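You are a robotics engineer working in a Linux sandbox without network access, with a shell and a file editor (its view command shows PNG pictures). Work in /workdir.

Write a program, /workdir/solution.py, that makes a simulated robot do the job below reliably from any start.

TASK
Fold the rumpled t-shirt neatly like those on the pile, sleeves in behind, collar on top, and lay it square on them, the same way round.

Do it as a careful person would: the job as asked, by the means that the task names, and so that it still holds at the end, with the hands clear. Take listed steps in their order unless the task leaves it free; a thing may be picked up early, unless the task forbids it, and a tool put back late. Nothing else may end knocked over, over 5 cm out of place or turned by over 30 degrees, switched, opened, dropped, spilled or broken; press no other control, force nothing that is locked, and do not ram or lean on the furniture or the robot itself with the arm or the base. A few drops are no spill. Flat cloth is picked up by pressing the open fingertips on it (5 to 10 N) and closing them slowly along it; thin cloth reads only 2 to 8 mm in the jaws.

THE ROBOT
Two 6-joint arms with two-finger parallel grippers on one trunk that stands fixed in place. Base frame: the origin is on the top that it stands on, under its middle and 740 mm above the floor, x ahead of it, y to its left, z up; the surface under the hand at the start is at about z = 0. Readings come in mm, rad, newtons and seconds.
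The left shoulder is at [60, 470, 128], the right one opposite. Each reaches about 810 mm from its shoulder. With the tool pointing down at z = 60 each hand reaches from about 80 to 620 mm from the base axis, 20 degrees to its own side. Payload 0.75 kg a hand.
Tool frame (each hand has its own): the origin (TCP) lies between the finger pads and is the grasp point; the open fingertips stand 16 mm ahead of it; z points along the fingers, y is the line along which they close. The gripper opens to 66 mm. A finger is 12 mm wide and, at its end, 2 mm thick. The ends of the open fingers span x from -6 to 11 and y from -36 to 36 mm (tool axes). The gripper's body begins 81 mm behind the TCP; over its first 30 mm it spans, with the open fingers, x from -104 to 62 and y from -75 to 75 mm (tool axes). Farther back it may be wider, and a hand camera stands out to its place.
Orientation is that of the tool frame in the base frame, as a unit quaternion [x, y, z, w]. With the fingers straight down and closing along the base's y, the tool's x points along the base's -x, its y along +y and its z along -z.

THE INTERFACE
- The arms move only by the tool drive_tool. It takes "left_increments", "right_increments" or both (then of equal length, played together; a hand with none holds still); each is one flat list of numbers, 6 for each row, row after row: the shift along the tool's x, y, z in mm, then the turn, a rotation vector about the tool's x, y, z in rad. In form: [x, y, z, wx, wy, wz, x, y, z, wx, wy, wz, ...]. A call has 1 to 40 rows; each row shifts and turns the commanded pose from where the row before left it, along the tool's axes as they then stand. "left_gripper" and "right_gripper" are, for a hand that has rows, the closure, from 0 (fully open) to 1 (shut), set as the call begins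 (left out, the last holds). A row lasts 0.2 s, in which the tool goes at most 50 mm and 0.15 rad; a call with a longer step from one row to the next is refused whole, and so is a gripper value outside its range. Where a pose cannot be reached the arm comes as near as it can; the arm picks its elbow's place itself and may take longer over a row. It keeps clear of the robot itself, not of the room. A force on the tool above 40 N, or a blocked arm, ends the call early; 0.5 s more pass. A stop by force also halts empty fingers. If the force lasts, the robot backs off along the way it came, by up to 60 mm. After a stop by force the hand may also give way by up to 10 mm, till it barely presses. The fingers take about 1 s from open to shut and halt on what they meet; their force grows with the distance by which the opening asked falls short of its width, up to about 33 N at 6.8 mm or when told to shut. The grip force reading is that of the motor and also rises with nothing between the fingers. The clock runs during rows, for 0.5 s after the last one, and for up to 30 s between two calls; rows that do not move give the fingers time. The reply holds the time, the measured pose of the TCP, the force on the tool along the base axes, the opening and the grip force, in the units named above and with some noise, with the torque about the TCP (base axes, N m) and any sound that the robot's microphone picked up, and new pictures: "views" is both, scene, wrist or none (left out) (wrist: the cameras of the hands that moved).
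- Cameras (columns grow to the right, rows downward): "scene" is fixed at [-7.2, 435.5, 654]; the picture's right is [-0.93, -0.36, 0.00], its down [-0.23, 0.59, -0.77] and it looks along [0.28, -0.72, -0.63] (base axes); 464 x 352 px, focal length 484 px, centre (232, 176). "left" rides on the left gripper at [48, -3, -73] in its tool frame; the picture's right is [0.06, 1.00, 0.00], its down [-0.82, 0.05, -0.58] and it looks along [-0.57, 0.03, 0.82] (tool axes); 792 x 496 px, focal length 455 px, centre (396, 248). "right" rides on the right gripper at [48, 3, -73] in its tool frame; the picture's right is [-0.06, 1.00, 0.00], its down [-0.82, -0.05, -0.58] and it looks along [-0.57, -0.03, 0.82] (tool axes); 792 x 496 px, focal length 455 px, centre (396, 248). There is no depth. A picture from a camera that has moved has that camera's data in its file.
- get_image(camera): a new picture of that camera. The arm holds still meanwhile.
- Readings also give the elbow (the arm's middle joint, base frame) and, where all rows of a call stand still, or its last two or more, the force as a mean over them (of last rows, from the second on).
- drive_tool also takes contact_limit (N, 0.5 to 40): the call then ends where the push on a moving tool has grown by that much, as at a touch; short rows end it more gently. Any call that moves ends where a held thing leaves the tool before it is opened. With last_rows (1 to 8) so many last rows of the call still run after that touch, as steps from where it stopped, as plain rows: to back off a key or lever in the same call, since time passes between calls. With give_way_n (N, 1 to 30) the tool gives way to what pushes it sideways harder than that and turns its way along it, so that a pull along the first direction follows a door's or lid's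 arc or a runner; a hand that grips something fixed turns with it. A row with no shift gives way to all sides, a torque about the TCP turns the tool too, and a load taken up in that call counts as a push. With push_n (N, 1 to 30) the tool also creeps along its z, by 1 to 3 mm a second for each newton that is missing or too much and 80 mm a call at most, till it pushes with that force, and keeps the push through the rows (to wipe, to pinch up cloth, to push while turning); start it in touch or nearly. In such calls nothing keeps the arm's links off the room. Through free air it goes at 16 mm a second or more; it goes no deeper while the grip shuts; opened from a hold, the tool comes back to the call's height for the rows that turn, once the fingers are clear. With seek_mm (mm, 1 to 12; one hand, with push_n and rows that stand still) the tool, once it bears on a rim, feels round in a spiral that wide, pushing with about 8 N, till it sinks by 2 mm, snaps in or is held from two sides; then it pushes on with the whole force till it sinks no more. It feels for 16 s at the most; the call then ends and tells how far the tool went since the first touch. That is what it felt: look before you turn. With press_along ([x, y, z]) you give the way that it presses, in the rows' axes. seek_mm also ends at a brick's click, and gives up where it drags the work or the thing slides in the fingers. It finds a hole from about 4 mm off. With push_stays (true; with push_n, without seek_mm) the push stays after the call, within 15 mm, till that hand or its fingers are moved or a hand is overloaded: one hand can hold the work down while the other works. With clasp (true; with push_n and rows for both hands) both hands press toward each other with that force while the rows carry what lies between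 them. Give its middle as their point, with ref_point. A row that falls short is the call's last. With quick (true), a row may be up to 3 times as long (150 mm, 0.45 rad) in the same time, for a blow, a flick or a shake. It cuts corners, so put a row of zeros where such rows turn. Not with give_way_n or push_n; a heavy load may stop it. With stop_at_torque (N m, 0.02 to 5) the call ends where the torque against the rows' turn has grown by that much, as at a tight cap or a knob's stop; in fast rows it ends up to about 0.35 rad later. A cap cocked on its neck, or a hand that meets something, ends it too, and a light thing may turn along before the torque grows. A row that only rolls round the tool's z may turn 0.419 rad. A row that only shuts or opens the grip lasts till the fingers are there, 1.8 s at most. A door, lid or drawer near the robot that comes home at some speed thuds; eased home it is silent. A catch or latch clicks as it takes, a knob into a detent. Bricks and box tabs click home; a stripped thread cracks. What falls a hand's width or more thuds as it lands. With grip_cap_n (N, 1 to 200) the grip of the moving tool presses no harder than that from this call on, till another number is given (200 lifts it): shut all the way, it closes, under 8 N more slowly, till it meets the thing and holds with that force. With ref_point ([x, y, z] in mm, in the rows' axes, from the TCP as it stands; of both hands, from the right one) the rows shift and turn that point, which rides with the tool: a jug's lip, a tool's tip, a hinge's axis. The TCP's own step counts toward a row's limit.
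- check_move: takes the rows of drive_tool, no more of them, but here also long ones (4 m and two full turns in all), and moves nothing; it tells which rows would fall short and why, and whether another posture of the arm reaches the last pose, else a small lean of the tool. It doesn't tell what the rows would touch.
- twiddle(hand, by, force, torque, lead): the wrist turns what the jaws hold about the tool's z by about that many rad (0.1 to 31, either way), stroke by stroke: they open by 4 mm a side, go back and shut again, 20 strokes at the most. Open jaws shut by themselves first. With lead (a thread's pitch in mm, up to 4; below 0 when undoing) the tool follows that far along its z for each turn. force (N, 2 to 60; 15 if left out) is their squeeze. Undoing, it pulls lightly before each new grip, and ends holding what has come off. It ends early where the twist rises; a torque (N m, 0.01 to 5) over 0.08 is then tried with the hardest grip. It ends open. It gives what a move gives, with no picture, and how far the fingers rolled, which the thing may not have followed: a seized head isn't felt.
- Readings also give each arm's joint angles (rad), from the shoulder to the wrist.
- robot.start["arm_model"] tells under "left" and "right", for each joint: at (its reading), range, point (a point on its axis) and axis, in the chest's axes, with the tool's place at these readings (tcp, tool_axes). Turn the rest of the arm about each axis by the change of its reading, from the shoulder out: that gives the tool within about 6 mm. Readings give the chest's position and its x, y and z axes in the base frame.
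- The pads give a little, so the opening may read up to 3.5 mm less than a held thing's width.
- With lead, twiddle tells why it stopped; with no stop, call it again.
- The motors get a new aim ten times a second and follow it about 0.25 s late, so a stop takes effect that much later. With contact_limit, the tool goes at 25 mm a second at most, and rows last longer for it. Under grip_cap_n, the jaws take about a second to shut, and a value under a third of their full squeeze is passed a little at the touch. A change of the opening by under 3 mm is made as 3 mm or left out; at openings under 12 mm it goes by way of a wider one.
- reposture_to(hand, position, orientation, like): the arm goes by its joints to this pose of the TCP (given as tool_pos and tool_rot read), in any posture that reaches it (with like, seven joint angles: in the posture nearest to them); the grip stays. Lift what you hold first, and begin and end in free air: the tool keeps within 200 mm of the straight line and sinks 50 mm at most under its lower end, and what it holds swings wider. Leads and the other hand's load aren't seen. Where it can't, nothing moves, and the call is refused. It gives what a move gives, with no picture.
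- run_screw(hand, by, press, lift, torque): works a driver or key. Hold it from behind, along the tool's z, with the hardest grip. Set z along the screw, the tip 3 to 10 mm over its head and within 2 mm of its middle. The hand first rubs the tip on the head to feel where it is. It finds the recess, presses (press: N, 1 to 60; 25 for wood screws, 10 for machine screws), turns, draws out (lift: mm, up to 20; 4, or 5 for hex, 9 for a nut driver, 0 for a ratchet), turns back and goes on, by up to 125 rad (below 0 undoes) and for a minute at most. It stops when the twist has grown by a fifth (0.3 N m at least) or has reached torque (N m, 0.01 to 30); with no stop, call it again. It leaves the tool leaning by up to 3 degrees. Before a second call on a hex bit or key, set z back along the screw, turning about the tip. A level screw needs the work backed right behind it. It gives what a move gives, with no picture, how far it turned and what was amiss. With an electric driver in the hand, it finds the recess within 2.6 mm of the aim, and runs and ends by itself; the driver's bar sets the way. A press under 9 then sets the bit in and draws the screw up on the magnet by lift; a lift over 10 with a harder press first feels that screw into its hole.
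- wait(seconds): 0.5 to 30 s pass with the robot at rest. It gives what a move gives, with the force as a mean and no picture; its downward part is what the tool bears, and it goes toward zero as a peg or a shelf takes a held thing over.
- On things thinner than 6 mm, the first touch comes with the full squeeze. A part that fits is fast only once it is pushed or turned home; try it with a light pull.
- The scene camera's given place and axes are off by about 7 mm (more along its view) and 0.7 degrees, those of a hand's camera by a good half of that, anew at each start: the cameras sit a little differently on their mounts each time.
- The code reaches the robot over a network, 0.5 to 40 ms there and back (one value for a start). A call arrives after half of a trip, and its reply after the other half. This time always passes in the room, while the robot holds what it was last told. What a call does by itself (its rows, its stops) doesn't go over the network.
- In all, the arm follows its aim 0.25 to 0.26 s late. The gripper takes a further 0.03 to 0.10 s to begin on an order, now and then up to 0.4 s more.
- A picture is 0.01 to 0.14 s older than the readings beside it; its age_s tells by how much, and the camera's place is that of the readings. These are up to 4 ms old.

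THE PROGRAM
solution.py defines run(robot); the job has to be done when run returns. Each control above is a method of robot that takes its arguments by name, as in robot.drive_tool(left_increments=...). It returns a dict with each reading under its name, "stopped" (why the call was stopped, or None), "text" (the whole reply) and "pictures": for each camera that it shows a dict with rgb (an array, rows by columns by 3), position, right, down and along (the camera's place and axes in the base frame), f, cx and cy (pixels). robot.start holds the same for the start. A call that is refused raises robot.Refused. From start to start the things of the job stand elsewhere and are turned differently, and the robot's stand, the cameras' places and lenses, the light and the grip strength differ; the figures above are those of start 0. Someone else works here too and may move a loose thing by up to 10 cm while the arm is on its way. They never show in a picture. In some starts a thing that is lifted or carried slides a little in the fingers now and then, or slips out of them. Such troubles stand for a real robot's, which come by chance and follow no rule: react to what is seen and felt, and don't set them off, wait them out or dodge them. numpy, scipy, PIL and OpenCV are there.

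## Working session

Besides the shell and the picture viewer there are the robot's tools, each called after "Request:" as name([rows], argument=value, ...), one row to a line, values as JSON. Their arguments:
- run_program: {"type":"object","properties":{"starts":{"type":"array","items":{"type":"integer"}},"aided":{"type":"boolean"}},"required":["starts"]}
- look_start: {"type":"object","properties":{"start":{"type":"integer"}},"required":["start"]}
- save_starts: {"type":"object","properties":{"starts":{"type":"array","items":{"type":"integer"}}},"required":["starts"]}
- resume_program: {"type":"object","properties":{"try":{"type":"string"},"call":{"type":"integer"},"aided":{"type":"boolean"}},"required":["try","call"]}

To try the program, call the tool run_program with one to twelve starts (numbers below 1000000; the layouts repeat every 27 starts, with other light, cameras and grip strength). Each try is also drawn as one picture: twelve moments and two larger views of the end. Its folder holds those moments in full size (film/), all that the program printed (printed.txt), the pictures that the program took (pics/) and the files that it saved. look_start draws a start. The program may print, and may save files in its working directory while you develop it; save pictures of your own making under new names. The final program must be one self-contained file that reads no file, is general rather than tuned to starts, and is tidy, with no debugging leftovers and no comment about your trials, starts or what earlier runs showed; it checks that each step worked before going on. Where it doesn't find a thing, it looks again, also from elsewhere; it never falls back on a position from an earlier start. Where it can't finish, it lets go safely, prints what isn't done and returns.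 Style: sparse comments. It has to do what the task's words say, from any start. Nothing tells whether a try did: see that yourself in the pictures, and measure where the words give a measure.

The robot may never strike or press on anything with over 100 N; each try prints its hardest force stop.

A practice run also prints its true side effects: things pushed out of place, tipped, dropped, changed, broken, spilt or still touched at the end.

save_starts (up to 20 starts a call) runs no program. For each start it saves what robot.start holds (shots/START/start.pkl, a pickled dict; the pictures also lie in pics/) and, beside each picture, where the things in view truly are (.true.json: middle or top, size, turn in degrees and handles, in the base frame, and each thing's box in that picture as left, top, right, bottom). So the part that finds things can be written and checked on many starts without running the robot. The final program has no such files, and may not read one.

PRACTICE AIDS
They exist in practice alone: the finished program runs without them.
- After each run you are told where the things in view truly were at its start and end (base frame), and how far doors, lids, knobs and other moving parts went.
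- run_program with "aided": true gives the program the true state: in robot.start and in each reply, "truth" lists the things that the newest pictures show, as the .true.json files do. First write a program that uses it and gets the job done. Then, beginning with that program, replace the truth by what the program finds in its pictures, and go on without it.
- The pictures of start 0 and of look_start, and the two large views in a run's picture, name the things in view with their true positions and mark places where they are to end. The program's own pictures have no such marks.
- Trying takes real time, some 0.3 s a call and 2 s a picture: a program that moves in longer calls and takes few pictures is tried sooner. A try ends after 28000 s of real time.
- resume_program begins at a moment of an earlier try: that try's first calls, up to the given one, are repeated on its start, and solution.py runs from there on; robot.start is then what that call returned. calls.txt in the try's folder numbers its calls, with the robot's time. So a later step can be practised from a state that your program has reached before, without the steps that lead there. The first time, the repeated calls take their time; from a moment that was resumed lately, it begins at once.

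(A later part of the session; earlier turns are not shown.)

View /workdir/view/scenes0.png

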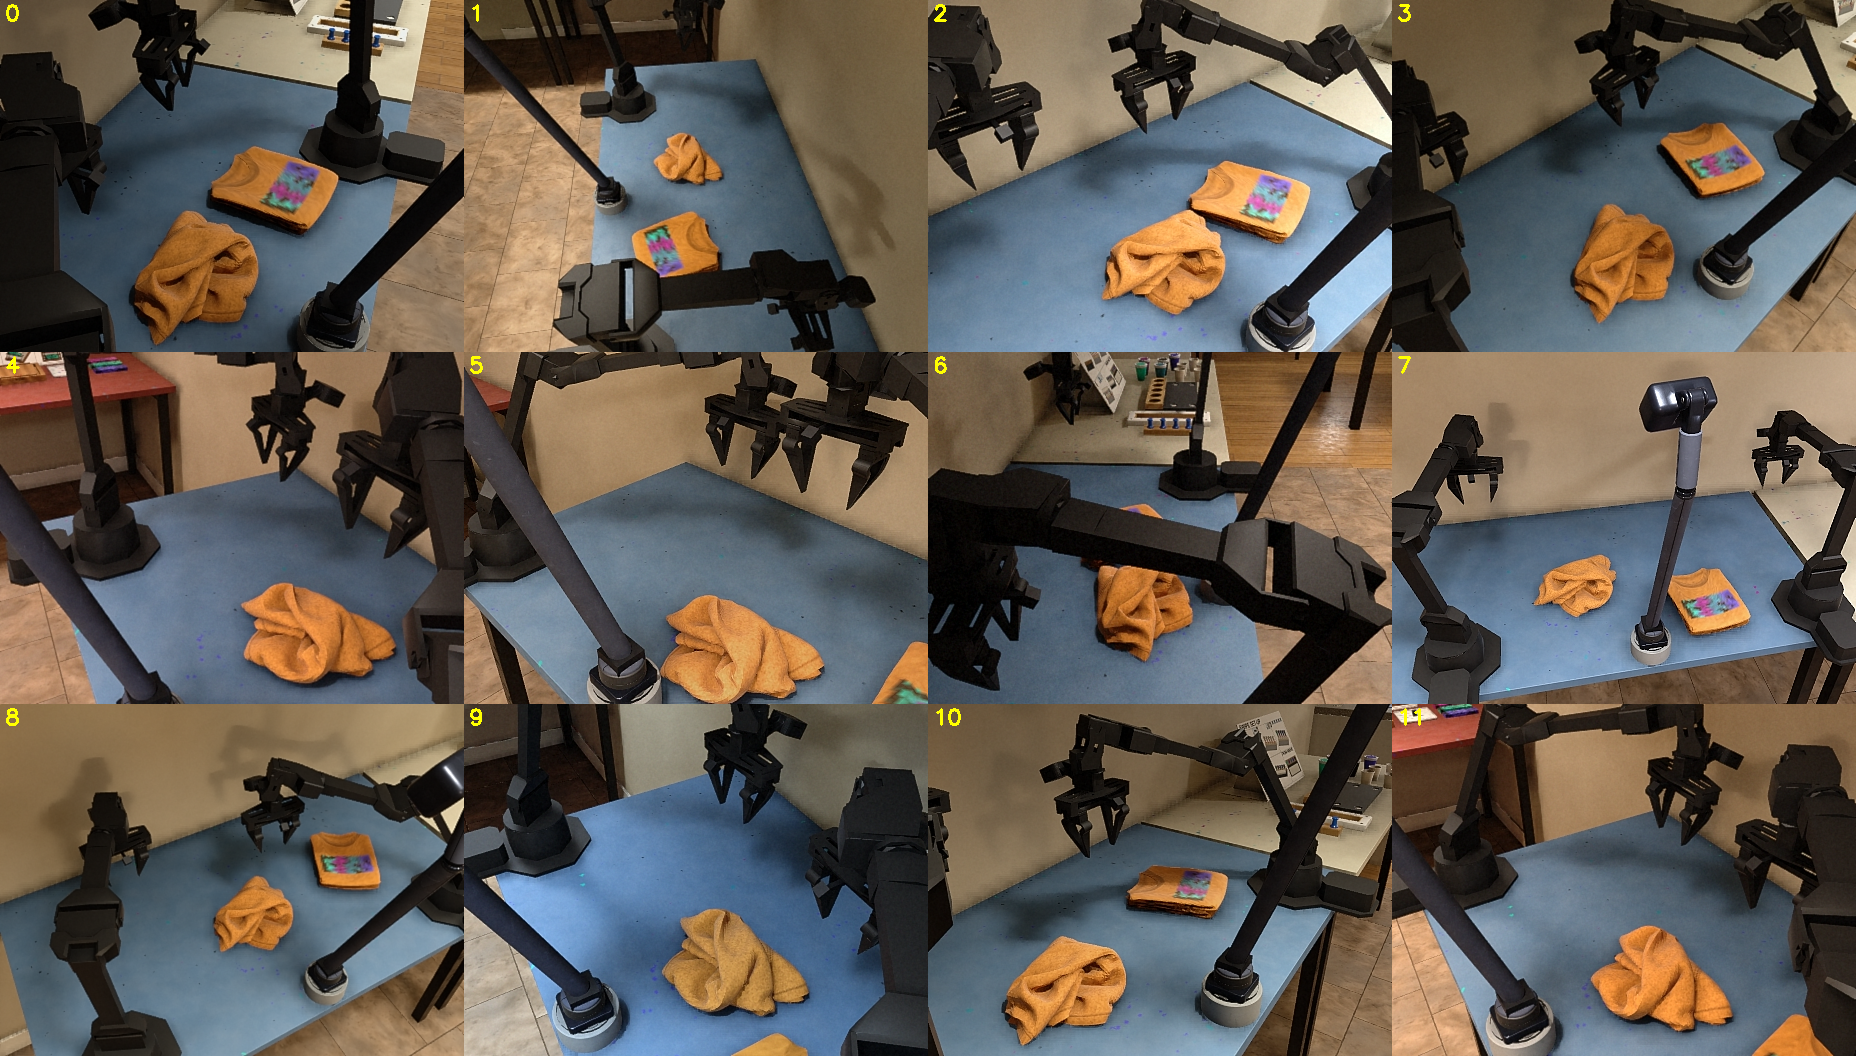

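View /workdir/view/scenes1.png

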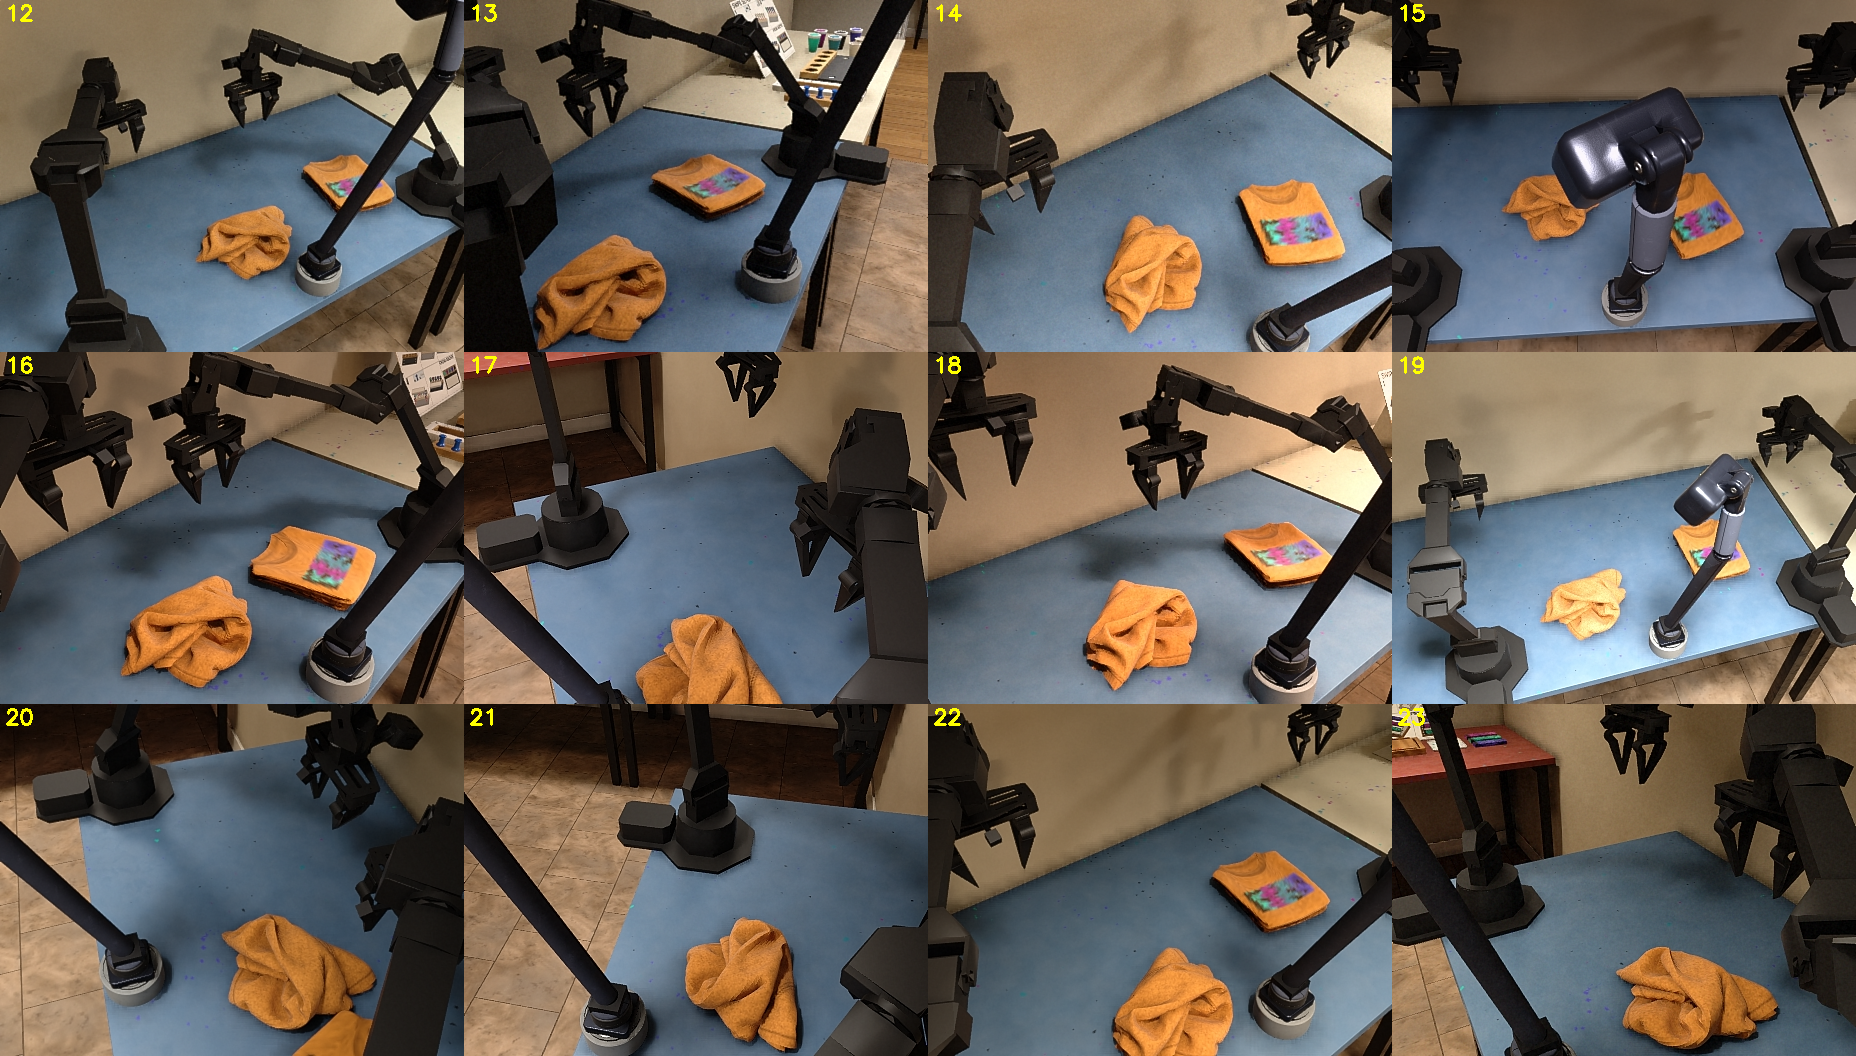

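View /workdir/view/scenes2.png

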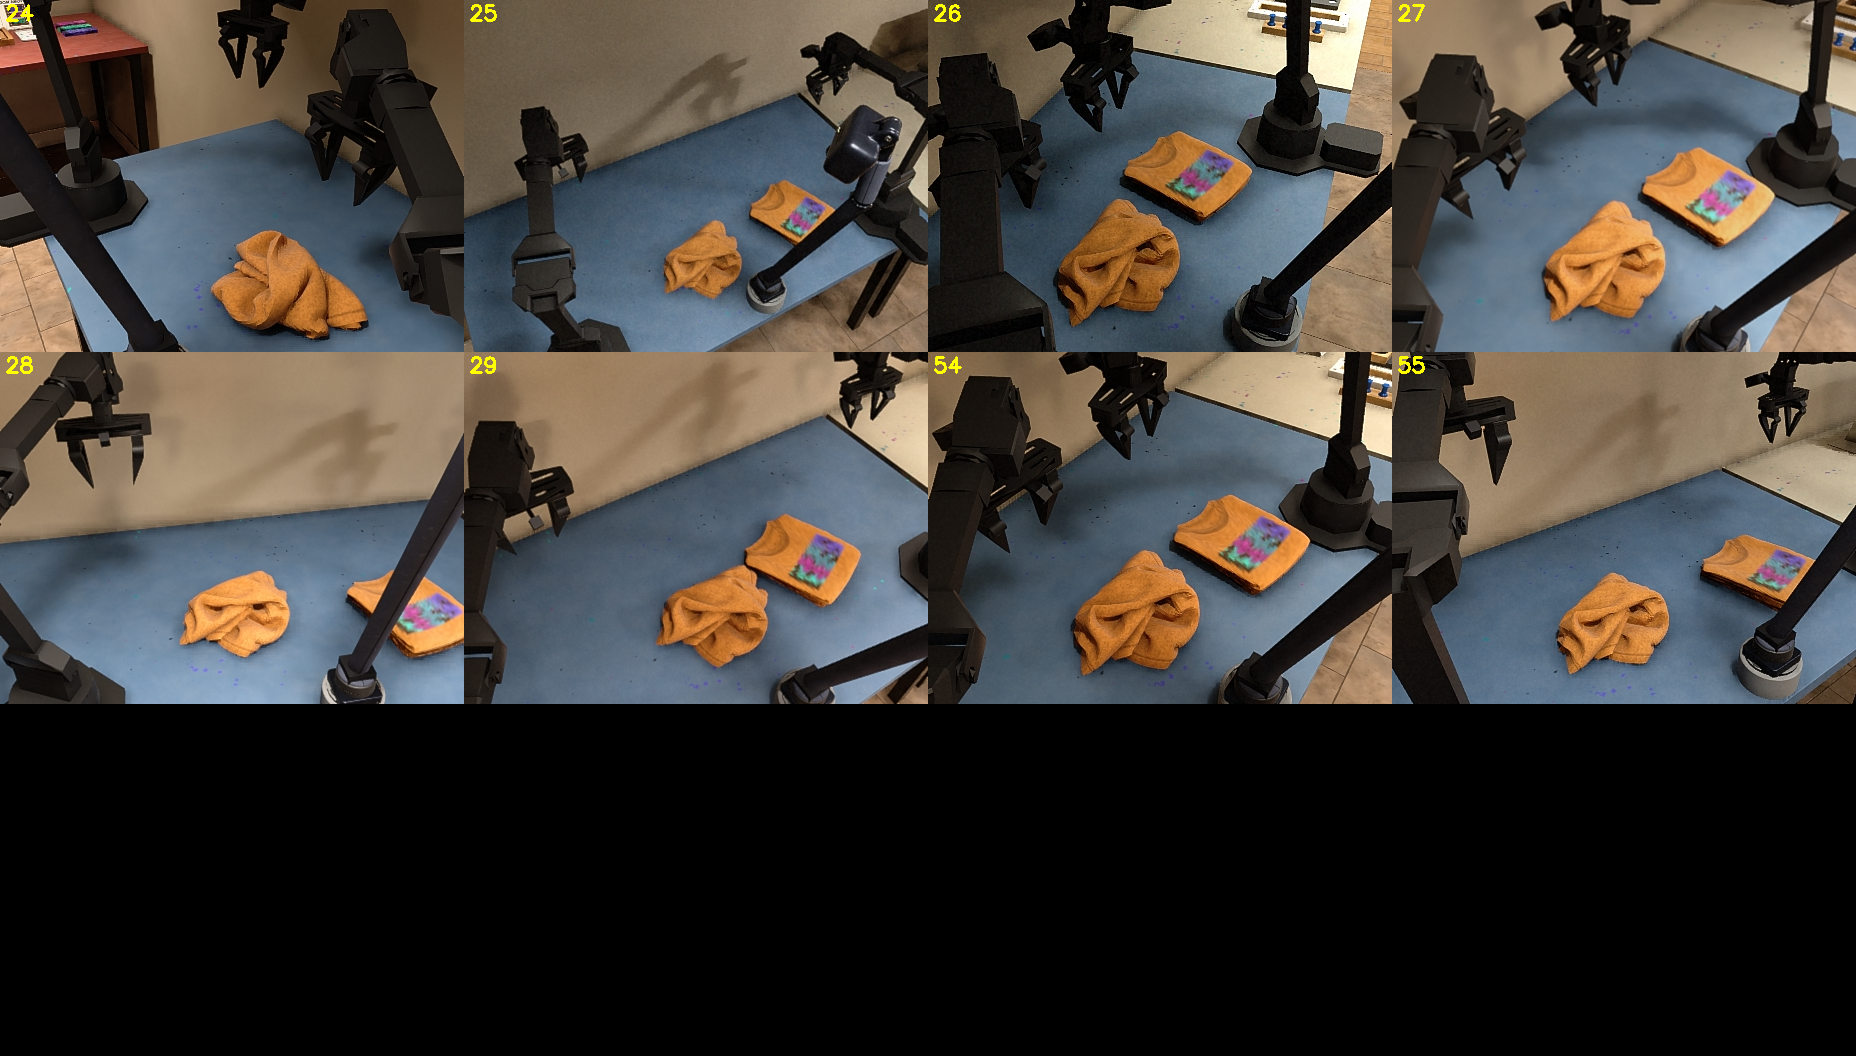

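```bash
cd /workdir; cat > tools/heap.py <<'E'
import json,numpy as np
for s in range(27):
    t=json.load(open(f'shots/{s}/pics/000_scene.true.json'))['things'][0]
    c=np.array(t['centre']); n=np.array(t['neck'])-c
    a=np.arctan2(n[1],n[0]); R=np.array([[np.cos(a),np.sin(a),0],[-np.sin(a),np.cos(a),0],[0,0,1]])
    print(s,c,round(np.degrees(a)),np.round((np.array(t['own_corners'])-c)@R.T)[:,:2].tolist(), round(np.hypot(*n[:2])))
E
python3 tools/heap.py
python3 - <<'E'
import pickle,cv2,numpy as np
ims=[]
for s in [5,13,18,26,24,20]:
    st=pickle.load(open(f'/workdir/shots/{s}/start.pkl','rb'))
    import json
    b=json.load(open(f'/workdir/shots/{s}/pics/000_scene.true.json'))['things'][0]['box']
    im=st['pictures']['scene']['rgb'][...,::-1]
    cx,cy=(b[0]+b[2])//2,(b[1]+b[3])//2
    M=np.array([[3.5,0,320-3.5*cx],[0,3.5,280-3.5*cy]])
    ims.append(cv2.warpAffine(np.ascontiguousarray(im),M,(640,560),flags=cv2.INTER_CUBIC))
cv2.imwrite('/workdir/view/heaps.png',np.vstack([np.hstack(ims[:3]),np.hstack(ims[3:])]))
E
```

```text
0 [238. -40.  26.] 74 [[-7.0, -18.0], [50.0, 16.0], [87.0, 38.0], [-75.0, -65.0]] 114
1 [255. 135.  26.] 98 [[-7.0, -18.0], [51.0, 16.0], [87.0, 38.0], [-73.0, -67.0]] 115
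2 [234.  22.  26.] 70 [[-7.0, -19.0], [51.0, 16.0], [86.0, 38.0], [-73.0, -66.0]] 115
3 [169. 112.  26.] 103 [[-7.0, -17.0], [51.0, 17.0], [87.0, 38.0], [-74.0, -66.0]] 115
4 [295.  59.  26.] 100 [[-6.0, -17.0], [52.0, 16.0], [88.0, 37.0], [-73.0, -65.0]] 116
5 [170. -52.  26.] 79 [[-7.0, -18.0], [51.0, 16.0], [87.0, 38.0], [-74.0, -66.0]] 115
6 [178.  59.  26.] 85 [[-6.0, -18.0], [52.0, 17.0], [87.0, 38.0], [-74.0, -66.0]] 115
7 [254. 144.  26.] 93 [[-6.0, -18.0], [51.0, 16.0], [87.0, 38.0], [-74.0, -66.0]] 115
8 [265.  38.  26.] 97 [[-6.0, -18.0], [51.0, 17.0], [87.0, 38.0], [-73.0, -66.0]] 115
9 [248. -20.  26.] 82 [[-7.0, -18.0], [51.0, 16.0], [87.0, 39.0], [-74.0, -66.0]] 115
10 [263. 116.  26.] 89 [[-7.0, -17.0], [51.0, 16.0], [87.0, 38.0], [-74.0, -66.0]] 115
11 [241. -20.  26.] 69 [[-6.0, -17.0], [51.0, 17.0], [87.0, 38.0], [-73.0, -66.0]] 116
12 [173.  64.  26.] 67 [[-6.0, -18.0], [52.0, 16.0], [87.0, 38.0], [-73.0, -66.0]] 115
13 [242. 137.  26.] 67 [[-6.0, -18.0], [52.0, 16.0], [87.0, 38.0], [-74.0, -66.0]] 116
14 [265. 102.  26.] 114 [[-6.0, -18.0], [51.0, 17.0], [87.0, 38.0], [-74.0, -67.0]] 115
15 [272. 152.  26.] 79 [[-7.0, -18.0], [51.0, 17.0], [86.0, 38.0], [-73.0, -66.0]] 115
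16 [235.  86.  26.] 66 [[-6.0, -18.0], [52.0, 16.0], [87.0, 38.0], [-74.0, -66.0]] 116
17 [171.  25.  26.] 76 [[-7.0, -18.0], [51.0, 16.0], [86.0, 38.0], [-74.0, -66.0]] 114
18 [247.  96.  26.] 112 [[-7.0, -18.0], [51.0, 16.0], [87.0, 38.0], [-74.0, -65.0]] 115
19 [171. 176.  26.] 83 [[-7.0, -18.0], [51.0, 16.0], [87.0, 38.0], [-74.0, -66.0]] 115
20 [256. -68.  26.] 114 [[-7.0, -18.0], [51.0, 17.0], [87.0, 38.0], [-74.0, -67.0]] 115
21 [192. 121.  26.] 84 [[-6.0, -18.0], [52.0, 16.0], [87.0, 38.0], [-74.0, -67.0]] 116
22 [118. 150.  26.] 98 [[-7.0, -18.0], [51.0, 16.0], [87.0, 37.0], [-74.0, -66.0]] 115
23 [264.  38.  26.] 102 [[-7.0, -18.0], [50.0, 16.0], [87.0, 38.0], [-74.0, -66.0]] 115
24 [246.  64.  26.] 73 [[-7.0, -19.0], [50.0, 16.0], [87.0, 39.0], [-74.0, -67.0]] 115
25 [170.  86.  26.] 88 [[-7.0, -17.0], [50.0, 17.0], [87.0, 38.0], [-75.0, -66.0]] 115
26 [264. -38.  26.] 69 [[-6.0, -17.0], [51.0, 17.0], [87.0, 38.0], [-73.0, -65.0]] 116
```

View /workdir/view/heaps.png

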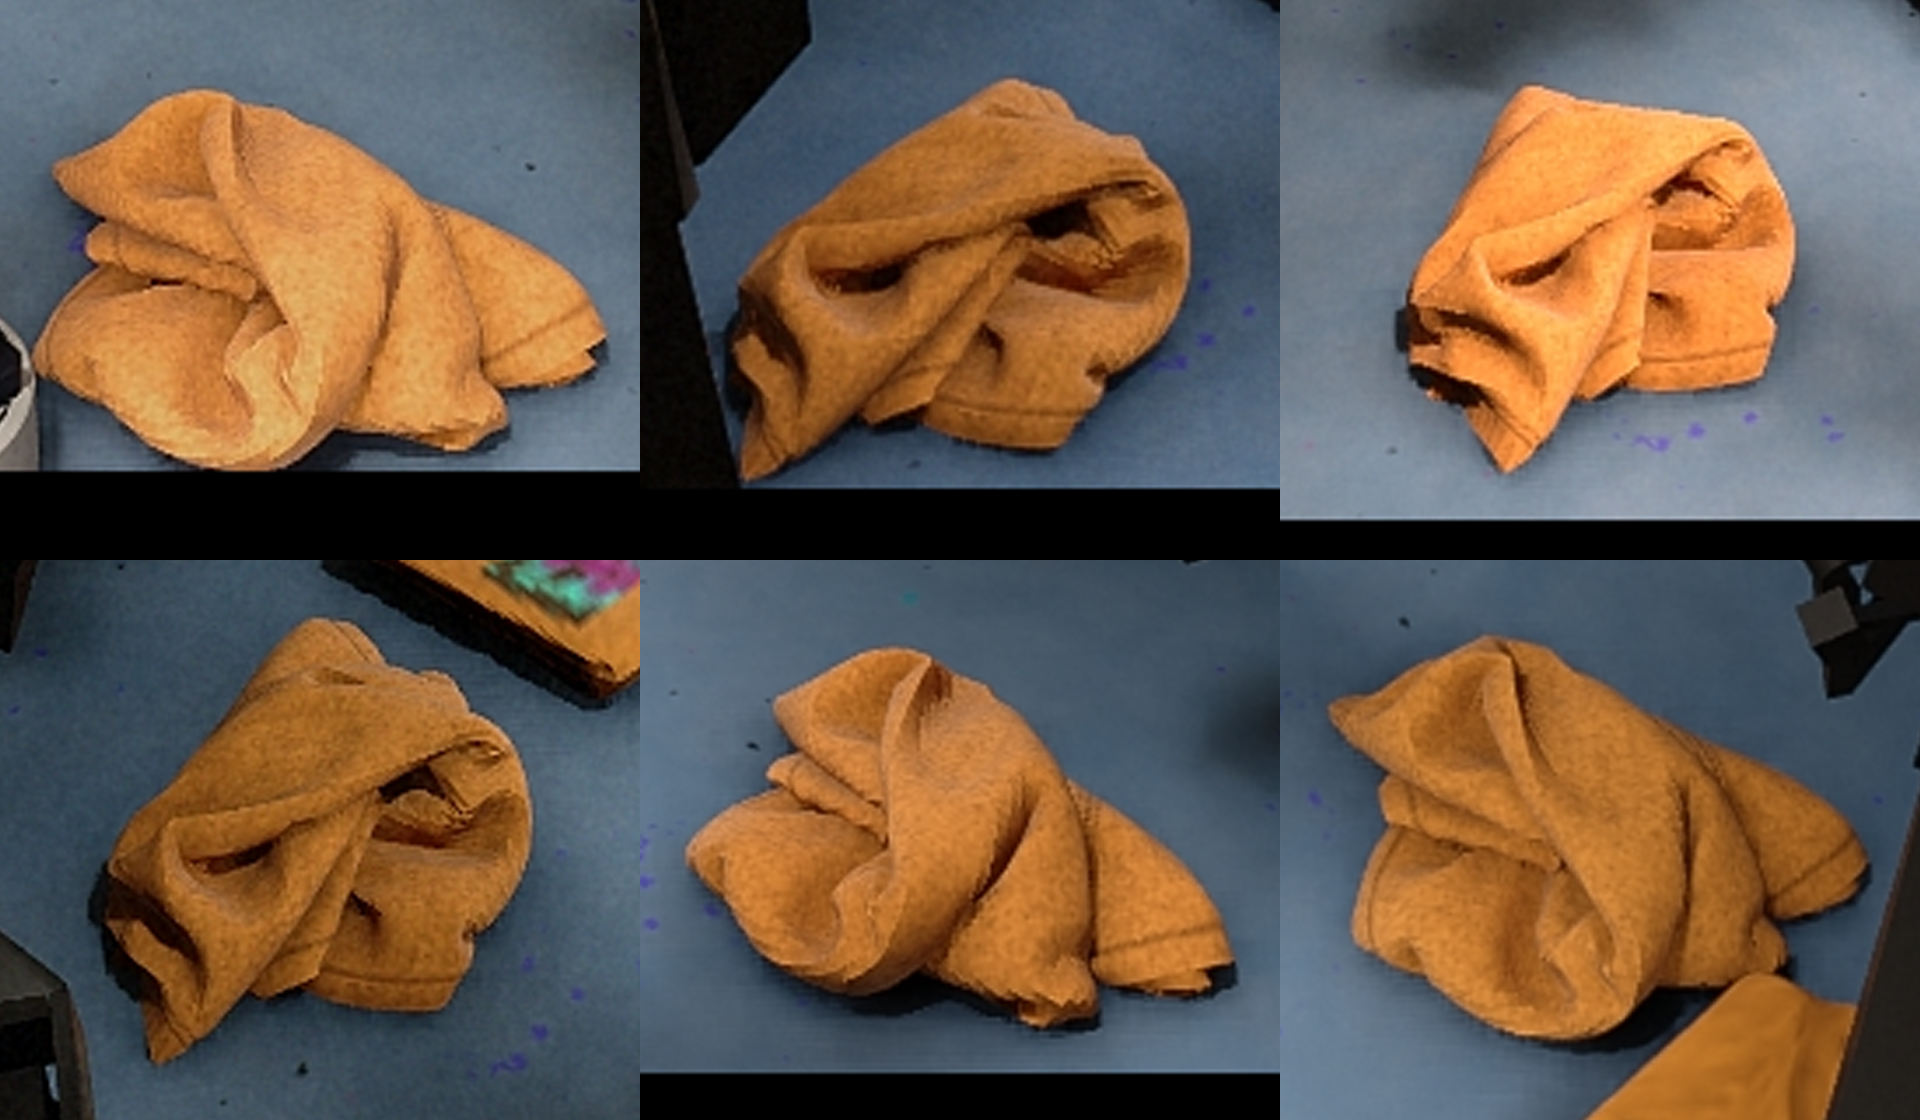

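```bash
cd /workdir; cat > solution.py <<'E'
import time, pickle
import numpy as np
from scipy.spatial.transform import Rotation as Rot

def tool(yaw=0., pitch=0.):
    return Rot.from_euler('z', yaw, degrees=True)*Rot.from_euler('y', pitch, degrees=True)*Rot.from_quat([0,1,0,0])

def run(robot):
    st = robot.start
    cmd = {h: (np.array(st[h+'_tool_pos'],float), Rot.from_quat(st[h+'_tool_rot'])) for h in ('left','right')}
    log=[]
    def go(views='none', **tg):
        n=1
        for h,(p,R) in tg.items():
            p0,R0=cmd[h]
            n=max(n,int(np.ceil(np.linalg.norm(np.array(p)-p0)/40)),int(np.ceil((R0.inv()*R).magnitude()/0.13)))
        kw={}
        for h,(p,R) in tg.items():
            p0,R0=cmd[h]; rv=(R0.inv()*R).as_rotvec(); rows=[]
            for i in range(n):
                Ri=R0*Rot.from_rotvec(rv*i/n)
                rows+=list(Ri.inv().apply((np.array(p)-p0)/n))+list(rv/n)
            kw[h+'_increments']=[float(x) for x in rows]
            cmd[h]=(np.array(p,float),R)
        t=time.time()
        r=robot.drive_tool(views=views,**kw)
        print('rows',n,'real',round(time.time()-t,2),'t',r['t'],r['stopped'])
        for h in tg:
            print('  ',h,'cmd',cmd[h][0],'err',np.round(np.array(r[h+'_tool_pos'])-cmd[h][0],1),'rot',np.round(np.degrees((Rot.from_quat(r[h+'_tool_rot'])*cmd[h][1].inv()).as_rotvec()),1),r[h+'_joint angles'],r[h+'_force'])
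        log.append(r)
        return r
    r=go(right=((350,-350,300),tool(0,0)),left=((300,250,300),tool(0,0)))
    print(r['text']); print(r.get('truth'))
    go('both',left=((220,-40,300),tool(0,35)))
    go('wrist',left=((220,-40,180),tool(0,35)))
    go('wrist',left=((220,100,420),tool(-90,35)))
    go('wrist',left=((300,150,450),tool(-90,20)))
    go('wrist',left=((300,300,300),tool(0,0)))
    go('wrist',right=((200,-280,300),tool(0,35)))
    go('wrist',right=((250,-200,450),tool(90,20)))
    go('wrist',right=((250,-250,300),tool(90,0)))
    for i in range(3):
        go(right=((250,-250,300),tool(90,0)))
    pickle.dump(log,open('log.pkl','wb'))
E
```

```text
(no output)
```

Request:
run_program(starts=[0], aided=true)

```text
start 0: the program ran to its end; ended at 16 s after 12 calls; force stops 0; side effects: none; picture: runs/004_start0/film.png
truly, at the start (base frame, mm): orange t-shirt middle [238.0, -40.0, 26.0], its own corners (two of the hem, then the upper outer ends) [[253.0, -52.0, 1.0], [236.0, 13.0, 1.0], [225.0, 54.0, 5.0], [280.0, -130.0, 1.0]], the middle of its top edge [269.0, 70.0, 1.0], 24% lying open; folded orange t-shirt middle [175.0, -274.0, 31.0], turned -97.0 degrees; folded orange t-shirt middle [184.0, -289.0, 10.0], turned -100.0 degrees
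truly, at the end (base frame, mm): orange t-shirt middle [238.0, -40.0, 26.0], its own corners (two of the hem, then the upper outer ends) [[253.0, -52.0, 1.0], [236.0, 13.0, 1.0], [225.0, 54.0, 5.0], [280.0, -130.0, 1.0]], the middle of its top edge [269.0, 70.0, 1.0], 24% lying open; folded orange t-shirt middle [175.0, -274.0, 31.0], turned -97.0 degrees; folded orange t-shirt middle [184.0, -289.0, 10.0], turned -100.0 degrees
.0, 26.0], 'corners': [[140.0, 25.0, 5.0], [155.0, -98.0, 31.0], [308.0, -156.0, 8.0], [301.0, 55.0, 8.0]], 'top_z': 73.0, 'own_corners': [[253.0, -52.0, 1.0], [236.0, 13.0, 1.0], [225.0, 54.0, 5.0], [280.0, -130.0, 1.0]], 'lies_open': 0.24, 'neck': [269.0, 70.0, 1.0]}, {'name': 'folded orange t-shirt', 'centre': [175.0, -274.0, 31.0], 'size': [189.0, 229.0, 21.0], 'yaw': -97.0, 'tilt': 0, 'foot_top_z': [21.0, 42.0]}, {'name': 'folded orange t-shirt', 'centre': [184.0, -289.0, 10.0], 'size': [189.0, 229.0, 21.0], 'yaw': -100.0, 'tilt': 0, 'foot_top_z': [-2.0, 22.0]}]
rows 8 real 3.09 t 3.1 None
   left cmd [220. -40. 300.] err [ 30.6 116.    1.5] rot [ -0.1 -14.3   0.4] [0.984, 0.522, 0.0, 0.6, 0.374, 2.187, 1.182] [-8.7, 13.7, -8.6]
rows 3 real 2.36 t 4.2 None
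   left cmd [220. -40. 180.] err [ 58.4 110.4  -1.6] rot [  0.5 -13.1   0.1] [0.941, 0.503, 0.0, 1.063, 0.311, 1.805, 0.983] [7.4, -9.8, 3.3]
rows 13 real 3.28 t 5.7 None
   left cmd [220. 100. 420.] err [  43.4   14.5 -177.9] rot [ -6.1 -12.4  62.4] [0.997, 0.501, 0.0, 0.866, 0.136, 2.192, 0.616] [-0.9, 2.2, -5.6]
rows 3 real 2.08 t 7.0 None
   left cmd [300. 150. 450.] err [ -53.5   56.9 -174.5] rot [ -6.8 -11.8  62.2] [0.969, 0.009, 0.0, 1.414, -0.023, 1.904, 0.499] [5.5, -9.9, 5.7]
rows 13 real 4.45 t 10.1 None
   left cmd [300. 300. 300.] err [-146.2  -22.7 -195.6] rot [ -7.6 -12.1  61.3] [1.332, -0.443, 0.0, 2.447, -0.258, 1.087, 2.519] [2.9, -7.1, 0.4]
rows 5 real 2.65 t 11.6 None
   right cmd [ 200. -280.  300.] err [ 6.3  1.  -1.9] rot [-0.  -0.4 -0.1] [0.635, -0.117, 0.0, 1.59, 0.41, 2.138, 0.773] [7.7, 5.7, 3.5]
rows 13 real 2.18 t 12.6 None
   right cmd [ 250. -200.  450.] err [ -48.   -75.1 -138.6] rot [ -9.9  10.8 -82.9] [0.681, -0.106, 0.0, 1.527, 0.391, 2.185, 0.709] [-6.1, -5.6, -6.9]
rows 4 real 2.56 t 14.0 None
   right cmd [ 250. -250.  300.] err [-128.6  -30.  -121.4] rot [-10.6  10.8 -82.1] [1.054, -0.438, 0.0, 2.185, 0.204, 1.531, 0.899] [5.1, 5.6, 3.4]
rows 1 real 0.8 t 14.7 None
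   right cmd [ 250. -250.  300.] err [-128.9  -30.2 -121.5] rot [-10.5  10.7 -82.2] [1.056, -0.442, 0.0, 2.187, 0.202, 1.529, 0.906] [4.6, 6.7, 3.1]
rows 1 real 0.83 t 15.4 None
   right cmd [ 250. -250.  300.] err [-128.9  -30.3 -121.6] rot [-10.5  10.7 -82.2] [1.058, -0.442, 0.0, 2.187, 0.202, 1.529, 0.906] [5.0, 6.0, 2.3]
rows 1 real 1.42 t 16.2 None
   right cmd [ 250. -250.  300.] err [-129.   -30.4 -121.7] rot [-10.5  10.7 -82.2] [1.058, -0.442, 0.0, 2.189, 0.202, 1.529, 0.906] [3.8, 4.8, 2.3]
```

```bash
cd /workdir; ls -R runs/004_start0; cat runs/004_start0/calls.txt | cut -c1-300; python3 - <<'E'
import pickle
log=pickle.load(open('/workdir/runs/004_start0/log.pkl','rb'))
for r in log: print(r['text'][:700]); print('--', list(r.keys()))
E
```

```text
runs/004_start0:
calls.txt
film
film.png
log.pkl
pics
printed.txt
solution.py

runs/004_start0/film:
00_0s.png
01_0s.png
02_3s.png
03_3s.png
04_3s.png
05_10s.png
06_10s.png
07_15s.png
08_15s.png
09_15s.png
10_16s.png
11_16s.png

runs/004_start0/pics:
000_left.json
000_left.png
000_right.json
000_right.png
000_scene.json
000_scene.png
002_left.json
002_left.png
002_scene.json
002_scene.png
003_left.json
003_left.png
004_left.json
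004_left.png
005_left.json
005_left.png
006_left.json
006_left.png
008_right.json
008_right.png
009_right.json
009_right.png
010_right.json
010_right.png
1 1.6 s drive_tool
2 3.1 s drive_tool
3 4.2 s drive_tool
4 5.7 s drive_tool
5 7.0 s drive_tool
6 10.1 s drive_tool
7 11.6 s drive_tool
8 12.6 s drive_tool
9 14.0 s drive_tool
10 14.7 s drive_tool
11 15.4 s drive_tool
12 16.2 s drive_tool
t: 1.6
left_tool_pos: [302.5, 245.9, 296.5]
left_tool_rot: [-0.002, 1.0, 0.001, -0.004]
left_force: [6.5, -6.9, 6.1]
left_wrist_torque: [-0.15, -0.18, 0.08]
left_gripper_width: 65.9
left_finger_force: 0.2
left_joint angles: [0.744, -0.07, 0.0, 1.422, 0.005, 1.796, 0.749]
left_elbow: [88.0, 444.0, 431.0]
right_tool_pos: [353.1, -349.1, 297.6]
right_tool_rot: [-0.002, 1.0, 0.001, -0.004]
right_force: [7.6, 2.9, 4.6]
right_wrist_torque: [0.05, -0.19, -0.02]
right_gripper_width: 65.9
right_finger_force: 0.2
right_joint angles: [0.389, -0.112, 0.0, 1.466, 0.005, 1.796, 0.386]
right_elbow: [84.1, -459.9, 432.9]
left joints allow a turn about the tool's z of: [3.665, -2.269]
right joints allow a tu
-- ['stopped', 'text', 't', 'left_tool_pos', 'left_tool_rot', 'left_force', 'left_wrist_torque', 'left_gripper_width', 'left_finger_force', 'left_joint angles', 'left_elbow', 'right_tool_pos', 'right_tool_rot', 'right_force', 'right_wrist_torque', 'right_gripper_width', 'right_finger_force', 'right_joint angles', 'right_elbow', "left joints allow a turn about the tool's z of", "right joints allow a turn about the tool's z of", 'chest position', 'chest axes', 'truth', 'pictures']
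t: 3.1
left_tool_pos: [250.6, 76.0, 301.5]
left_tool_rot: [-0.003, 0.984, -0.002, -0.18]
left_force: [-8.7, 13.7, -8.6]
left_wrist_torque: [-0.11, -0.1, 0.01]
left_gripper_width: 65.9
left_finger_force: 0.1
left_joint angles: [0.984, 0.522, 0.0, 0.6, 0.374, 2.187, 1.182]
left_elbow: [172.0, 302.1, 357.9]
left hand out of reach, approached as far as the arm can: row 5 (row 5: joint 5 at its end (1 is at the shoulder); short by 4.0 mm and 0.017 rad)
right_tool_pos: [352.8, -350.3, 297.5]
right_tool_rot: [-0.001, 1.0, 0.001, -0.005]
right_force: [7.9, 3.0, 3.4]
right_wrist_torque: [-0.01, -0.25, -0.02]
right_gripper_width: 65.9
right_finger_force: 0.1
right_joint angles: [0.384, -0.113, 0.0, 1.
-- ['stopped', 'text', 't', 'left_tool_pos', 'left_tool_rot', 'left_force', 'left_wrist_torque', 'left_gripper_width', 'left_finger_force', 'left_joint angles', 'left_elbow', 'left hand out of reach, approached as far as the arm can', 'right_tool_pos', 'right_tool_rot', 'right_force', 'right_wrist_torque', 'right_gripper_width', 'right_finger_force', 'right_joint angles', 'right_elbow', "left joints allow a turn about the tool's z of", 'chest position', 'chest axes', 'truth', 'pictures']
t: 4.2
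left_tool_pos: [278.4, 70.4, 178.4]
left_tool_rot: [-0.002, 0.982, 0.004, -0.19]
left_force: [7.4, -9.8, 3.3]
left_wrist_torque: [0.06, 0.09, 0.0]
left_gripper_width: 65.9
left_finger_force: 0.0
left_joint angles: [0.941, 0.503, 0.0, 1.063, 0.311, 1.805, 0.983]
left_elbow: [176.0, 310.9, 361.9]
right_tool_pos: [352.6, -350.4, 297.5]
right_tool_rot: [-0.001, 1.0, 0.001, -0.005]
right_force: [7.1, 2.4, 3.2]
right_wrist_torque: [0.02, -0.19, -0.03]
right_gripper_width: 65.9
right_finger_force: 0.0
right_joint angles: [0.384, -0.113, 0.0, 1.468, 0.005, 1.798, 0.382]
right_elbow: [83.0, -460.9, 433.0]
left joints allow a turn about the tool's z of: [4.014, -2.094]
chest position: [0.1, 0.1
-- ['stopped', 'text', 't', 'left_tool_pos', 'left_tool_rot', 'left_force', 'left_wrist_torque', 'left_gripper_width', 'left_finger_force', 'left_joint angles', 'left_elbow', 'right_tool_pos', 'right_tool_rot', 'right_force', 'right_wrist_torque', 'right_gripper_width', 'right_finger_force', 'right_joint angles', 'right_elbow', "left joints allow a turn about the tool's z of", 'chest position', 'chest axes', 'truth', 'pictures']
t: 5.7
left_tool_pos: [263.4, 114.5, 242.1]
left_tool_rot: [0.212, 0.953, 0.106, -0.187]
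left_force: [-0.9, 2.2, -5.6]
left_wrist_torque: [-0.15, -0.08, 0.03]
left_gripper_width: 65.9
left_finger_force: 0.1
left_joint angles: [0.997, 0.501, 0.0, 0.866, 0.136, 2.192, 0.616]
left_elbow: [167.1, 305.1, 362.9]
left hand out of reach, approached as far as the arm can: row 5 (row 5: joint 5 at its end (1 is at the shoulder); short by 22.0 mm and 0.122 rad)
right_tool_pos: [352.4, -350.6, 297.4]
right_tool_rot: [-0.001, 1.0, 0.001, -0.006]
right_force: [6.7, 3.0, 2.9]
right_wrist_torque: [0.02, -0.2, -0.05]
right_gripper_width: 65.9
right_finger_force: 0.0
right_joint angles: [0.384, -0.113, 0.0, 1
-- ['stopped', 'text', 't', 'left_tool_pos', 'left_tool_rot', 'left_force', 'left_wrist_torque', 'left_gripper_width', 'left_finger_force', 'left_joint angles', 'left_elbow', 'left hand out of reach, approached as far as the arm can', 'right_tool_pos', 'right_tool_rot', 'right_force', 'right_wrist_torque', 'right_gripper_width', 'right_finger_force', 'right_joint angles', 'right_elbow', "left joints allow a turn about the tool's z of", 'chest position', 'chest axes', 'truth', 'pictures']
t: 7.0
left_tool_pos: [246.5, 206.9, 275.5]
left_tool_rot: [0.228, 0.969, 0.07, -0.06]
left_force: [5.5, -9.9, 5.7]
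left_wrist_torque: [0.13, 0.14, -0.01]
left_gripper_width: 65.9
left_finger_force: 0.0
left_joint angles: [0.969, 0.009, 0.0, 1.414, -0.023, 1.904, 0.499]
left_elbow: [94.9, 419.1, 428.0]
right_tool_pos: [352.3, -350.7, 297.4]
right_tool_rot: [-0.001, 1.0, 0.001, -0.006]
right_force: [5.9, 1.8, 2.8]
right_wrist_torque: [0.03, -0.15, 0.01]
right_gripper_width: 65.9
right_finger_force: 0.0
right_joint angles: [0.384, -0.115, 0.0, 1.47, 0.007, 1.798, 0.382]
right_elbow: [83.0, -460.9, 433.0]
left joints allow a turn about the tool's z of: [3.491, -2.443]
chest position: [0.1, 0.1,
-- ['stopped', 'text', 't', 'left_tool_pos', 'left_tool_rot', 'left_force', 'left_wrist_torque', 'left_gripper_width', 'left_finger_force', 'left_joint angles', 'left_elbow', 'right_tool_pos', 'right_tool_rot', 'right_force', 'right_wrist_torque', 'right_gripper_width', 'right_finger_force', 'right_joint angles', 'right_elbow', "left joints allow a turn about the tool's z of", 'chest position', 'chest axes', 'truth', 'pictures']
t: 10.1
left_tool_pos: [153.8, 277.3, 104.4]
left_tool_rot: [-0.508, 0.853, -0.063, 0.1]
left_force: [2.9, -7.1, 0.4]
left_wrist_torque: [0.16, 0.09, 0.04]
left_gripper_width: 65.9
left_finger_force: 0.1
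left_joint angles: [1.332, -0.443, 0.0, 2.447, -0.258, 1.087, 2.519]
left_elbow: [42.1, 543.1, 425.0]
right_tool_pos: [351.9, -350.9, 297.4]
right_tool_rot: [-0.001, 1.0, 0.001, -0.006]
right_force: [4.8, 3.2, 1.8]
right_wrist_torque: [-0.01, -0.15, -0.05]
right_gripper_width: 65.9
right_finger_force: 0.2
right_joint angles: [0.384, -0.115, 0.0, 1.471, 0.007, 1.798, 0.382]
right_elbow: [83.0, -460.9, 433.0]
left joints allow a turn about the tool's z of: [5.585, -0.524]
chest position: [0.1,
-- ['stopped', 'text', 't', 'left_tool_pos', 'left_tool_rot', 'left_force', 'left_wrist_torque', 'left_gripper_width', 'left_finger_force', 'left_joint angles', 'left_elbow', 'right_tool_pos', 'right_tool_rot', 'right_force', 'right_wrist_torque', 'right_gripper_width', 'right_finger_force', 'right_joint angles', 'right_elbow', "left joints allow a turn about the tool's z of", 'chest position', 'chest axes', 'truth', 'pictures']
t: 11.6
left_tool_pos: [153.5, 277.6, 103.9]
left_tool_rot: [-0.508, 0.853, -0.064, 0.1]
left_force: [2.3, -8.1, 1.1]
left_wrist_torque: [0.2, 0.03, 0.06]
left_gripper_width: 65.9
left_finger_force: 0.0
left_joint angles: [1.333, -0.443, 0.0, 2.45, -0.26, 1.086, 2.522]
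left_elbow: [42.1, 543.1, 425.0]
right_tool_pos: [206.3, -279.0, 298.1]
right_tool_rot: [0.001, 0.955, 0.0, -0.297]
right_force: [7.7, 5.7, 3.5]
right_wrist_torque: [0.08, -0.21, -0.08]
right_gripper_width: 65.9
right_finger_force: 0.0
right_joint angles: [0.635, -0.117, 0.0, 1.59, 0.41, 2.138, 0.773]
right_elbow: [79.0, -456.1, 433.1]
right joints allow a turn about the tool's z of: [2.269, -3.84]
chest position: [0.1, 0.1, 1
-- ['stopped', 'text', 't', 'left_tool_pos', 'left_tool_rot', 'left_force', 'left_wrist_torque', 'left_gripper_width', 'left_finger_force', 'left_joint angles', 'left_elbow', 'right_tool_pos', 'right_tool_rot', 'right_force', 'right_wrist_torque', 'right_gripper_width', 'right_finger_force', 'right_joint angles', 'right_elbow', "right joints allow a turn about the tool's z of", 'chest position', 'chest axes', 'truth', 'pictures']
t: 12.6
left_tool_pos: [153.3, 277.4, 103.9]
left_tool_rot: [-0.508, 0.853, -0.064, 0.1]
left_force: [2.2, -6.8, 0.5]
left_wrist_torque: [0.16, 0.09, 0.02]
left_gripper_width: 65.9
left_finger_force: 0.0
left_joint angles: [1.333, -0.445, 0.0, 2.45, -0.26, 1.086, 2.522]
left_elbow: [42.1, 543.1, 425.0]
right_tool_pos: [202.0, -275.1, 311.4]
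right_tool_rot: [-0.058, 0.956, -0.005, -0.287]
right_force: [-6.1, -5.6, -6.9]
right_wrist_torque: [0.2, -0.14, -0.12]
right_gripper_width: 65.9
right_finger_force: 0.1
right_joint angles: [0.681, -0.106, 0.0, 1.527, 0.391, 2.185, 0.709]
right_elbow: [81.1, -453.0, 432.9]
right hand out of reach, approached as far as the arm can: row 2 (row 2: joint 5 at
-- ['stopped', 'text', 't', 'left_tool_pos', 'left_tool_rot', 'left_force', 'left_wrist_torque', 'left_gripper_width', 'left_finger_force', 'left_joint angles', 'left_elbow', 'right_tool_pos', 'right_tool_rot', 'right_force', 'right_wrist_torque', 'right_gripper_width', 'right_finger_force', 'right_joint angles', 'right_elbow', 'right hand out of reach, approached as far as the arm can', "right joints allow a turn about the tool's z of", 'chest position', 'chest axes', 'truth', 'pictures']
t: 14.0
left_tool_pos: [153.2, 277.6, 103.7]
left_tool_rot: [-0.508, 0.853, -0.063, 0.101]
left_force: [2.0, -5.7, -0.1]
left_wrist_torque: [0.14, 0.01, 0.05]
left_gripper_width: 65.9
left_finger_force: 0.1
left_joint angles: [1.333, -0.445, 0.0, 2.45, -0.26, 1.086, 2.522]
left_elbow: [41.9, 543.0, 424.1]
right_tool_pos: [121.4, -280.0, 178.6]
right_tool_rot: [-0.065, 0.99, 0.001, -0.121]
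right_force: [5.1, 5.6, 3.4]
right_wrist_torque: [-0.17, 0.14, 0.08]
right_gripper_width: 65.9
right_finger_force: 0.1
right_joint angles: [1.054, -0.438, 0.0, 2.185, 0.204, 1.531, 0.899]
right_elbow: [24.0, -534.0, 424.9]
right joints allow a turn about the tool's z of: [2.094, -3.84]
chest position: [0.1,
-- ['stopped', 'text', 't', 'left_tool_pos', 'left_tool_rot', 'left_force', 'left_wrist_torque', 'left_gripper_width', 'left_finger_force', 'left_joint angles', 'left_elbow', 'right_tool_pos', 'right_tool_rot', 'right_force', 'right_wrist_torque', 'right_gripper_width', 'right_finger_force', 'right_joint angles', 'right_elbow', "right joints allow a turn about the tool's z of", 'chest position', 'chest axes', 'truth', 'pictures']
t: 14.7
left_tool_pos: [153.2, 277.7, 103.7]
left_tool_rot: [-0.508, 0.853, -0.063, 0.101]
left_force: [2.1, -6.1, -0.3]
left_mean force: [2.64, -5.78, -0.01]
left_wrist_torque: [0.14, 0.08, 0.01]
left_gripper_width: 65.9
left_finger_force: 0.0
left_joint angles: [1.333, -0.445, 0.0, 2.452, -0.26, 1.086, 2.522]
left_elbow: [41.9, 543.0, 424.1]
right_tool_pos: [121.1, -280.2, 178.5]
right_tool_rot: [-0.064, 0.991, 0.001, -0.12]
right_force: [4.6, 6.7, 3.1]
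right_mean force: [4.33, 6.07, 4.08]
right_wrist_torque: [-0.16, 0.18, 0.08]
right_gripper_width: 65.9
right_finger_force: 0.0
right_joint angles: [1.056, -0.442, 0.0, 2.187, 0.202, 1.529, 0.906]
right_elbow: [23.0, -534.9, 425.0]
right joi
-- ['stopped', 'text', 't', 'left_tool_pos', 'left_tool_rot', 'left_force', 'left_mean force', 'left_wrist_torque', 'left_gripper_width', 'left_finger_force', 'left_joint angles', 'left_elbow', 'right_tool_pos', 'right_tool_rot', 'right_force', 'right_mean force', 'right_wrist_torque', 'right_gripper_width', 'right_finger_force', 'right_joint angles', 'right_elbow', "right joints allow a turn about the tool's z of", 'chest position', 'chest axes', 'truth', 'pictures']
t: 15.4
left_tool_pos: [153.2, 277.8, 103.6]
left_tool_rot: [-0.508, 0.853, -0.063, 0.101]
left_force: [1.5, -5.7, 0.4]
left_mean force: [1.98, -5.93, -0.07]
left_wrist_torque: [0.13, 0.05, 0.02]
left_gripper_width: 65.9
left_finger_force: 0.1
left_joint angles: [1.333, -0.445, 0.0, 2.452, -0.26, 1.086, 2.522]
left_elbow: [41.9, 543.0, 424.1]
right_tool_pos: [121.1, -280.3, 178.4]
right_tool_rot: [-0.064, 0.991, 0.001, -0.12]
right_force: [5.0, 6.0, 2.3]
right_mean force: [4.22, 5.53, 2.93]
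right_wrist_torque: [-0.16, 0.21, 0.04]
right_gripper_width: 65.9
right_finger_force: 0.1
right_joint angles: [1.058, -0.442, 0.0, 2.187, 0.202, 1.529, 0.906]
right_elbow: [23.0, -534.9, 425.0]
right join
-- ['stopped', 'text', 't', 'left_tool_pos', 'left_tool_rot', 'left_force', 'left_mean force', 'left_wrist_torque', 'left_gripper_width', 'left_finger_force', 'left_joint angles', 'left_elbow', 'right_tool_pos', 'right_tool_rot', 'right_force', 'right_mean force', 'right_wrist_torque', 'right_gripper_width', 'right_finger_force', 'right_joint angles', 'right_elbow', "right joints allow a turn about the tool's z of", 'chest position', 'chest axes', 'truth', 'pictures']
t: 16.2
left_tool_pos: [153.1, 277.8, 103.6]
left_tool_rot: [-0.507, 0.854, -0.063, 0.101]
left_force: [1.3, -5.4, 0.4]
left_mean force: [2.22, -5.48, -0.13]
left_wrist_torque: [0.14, 0.03, 0.03]
left_gripper_width: 65.9
left_finger_force: 0.1
left_joint angles: [1.333, -0.445, 0.0, 2.452, -0.26, 1.086, 2.522]
left_elbow: [41.9, 543.0, 424.1]
right_tool_pos: [121.0, -280.4, 178.3]
right_tool_rot: [-0.064, 0.991, 0.001, -0.12]
right_force: [3.8, 4.8, 2.3]
right_mean force: [4.18, 5.59, 2.95]
right_wrist_torque: [-0.11, 0.18, 0.07]
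right_gripper_width: 65.9
right_finger_force: 0.1
right_joint angles: [1.058, -0.442, 0.0, 2.189, 0.202, 1.529, 0.906]
right_elbow: [23.0, -534.9, 425.0]
right join
-- ['stopped', 'text', 't', 'left_tool_pos', 'left_tool_rot', 'left_force', 'left_mean force', 'left_wrist_torque', 'left_gripper_width', 'left_finger_force', 'left_joint angles', 'left_elbow', 'right_tool_pos', 'right_tool_rot', 'right_force', 'right_mean force', 'right_wrist_torque', 'right_gripper_width', 'right_finger_force', 'right_joint angles', 'right_elbow', "right joints allow a turn about the tool's z of", 'chest position', 'chest axes', 'truth', 'pictures']
```

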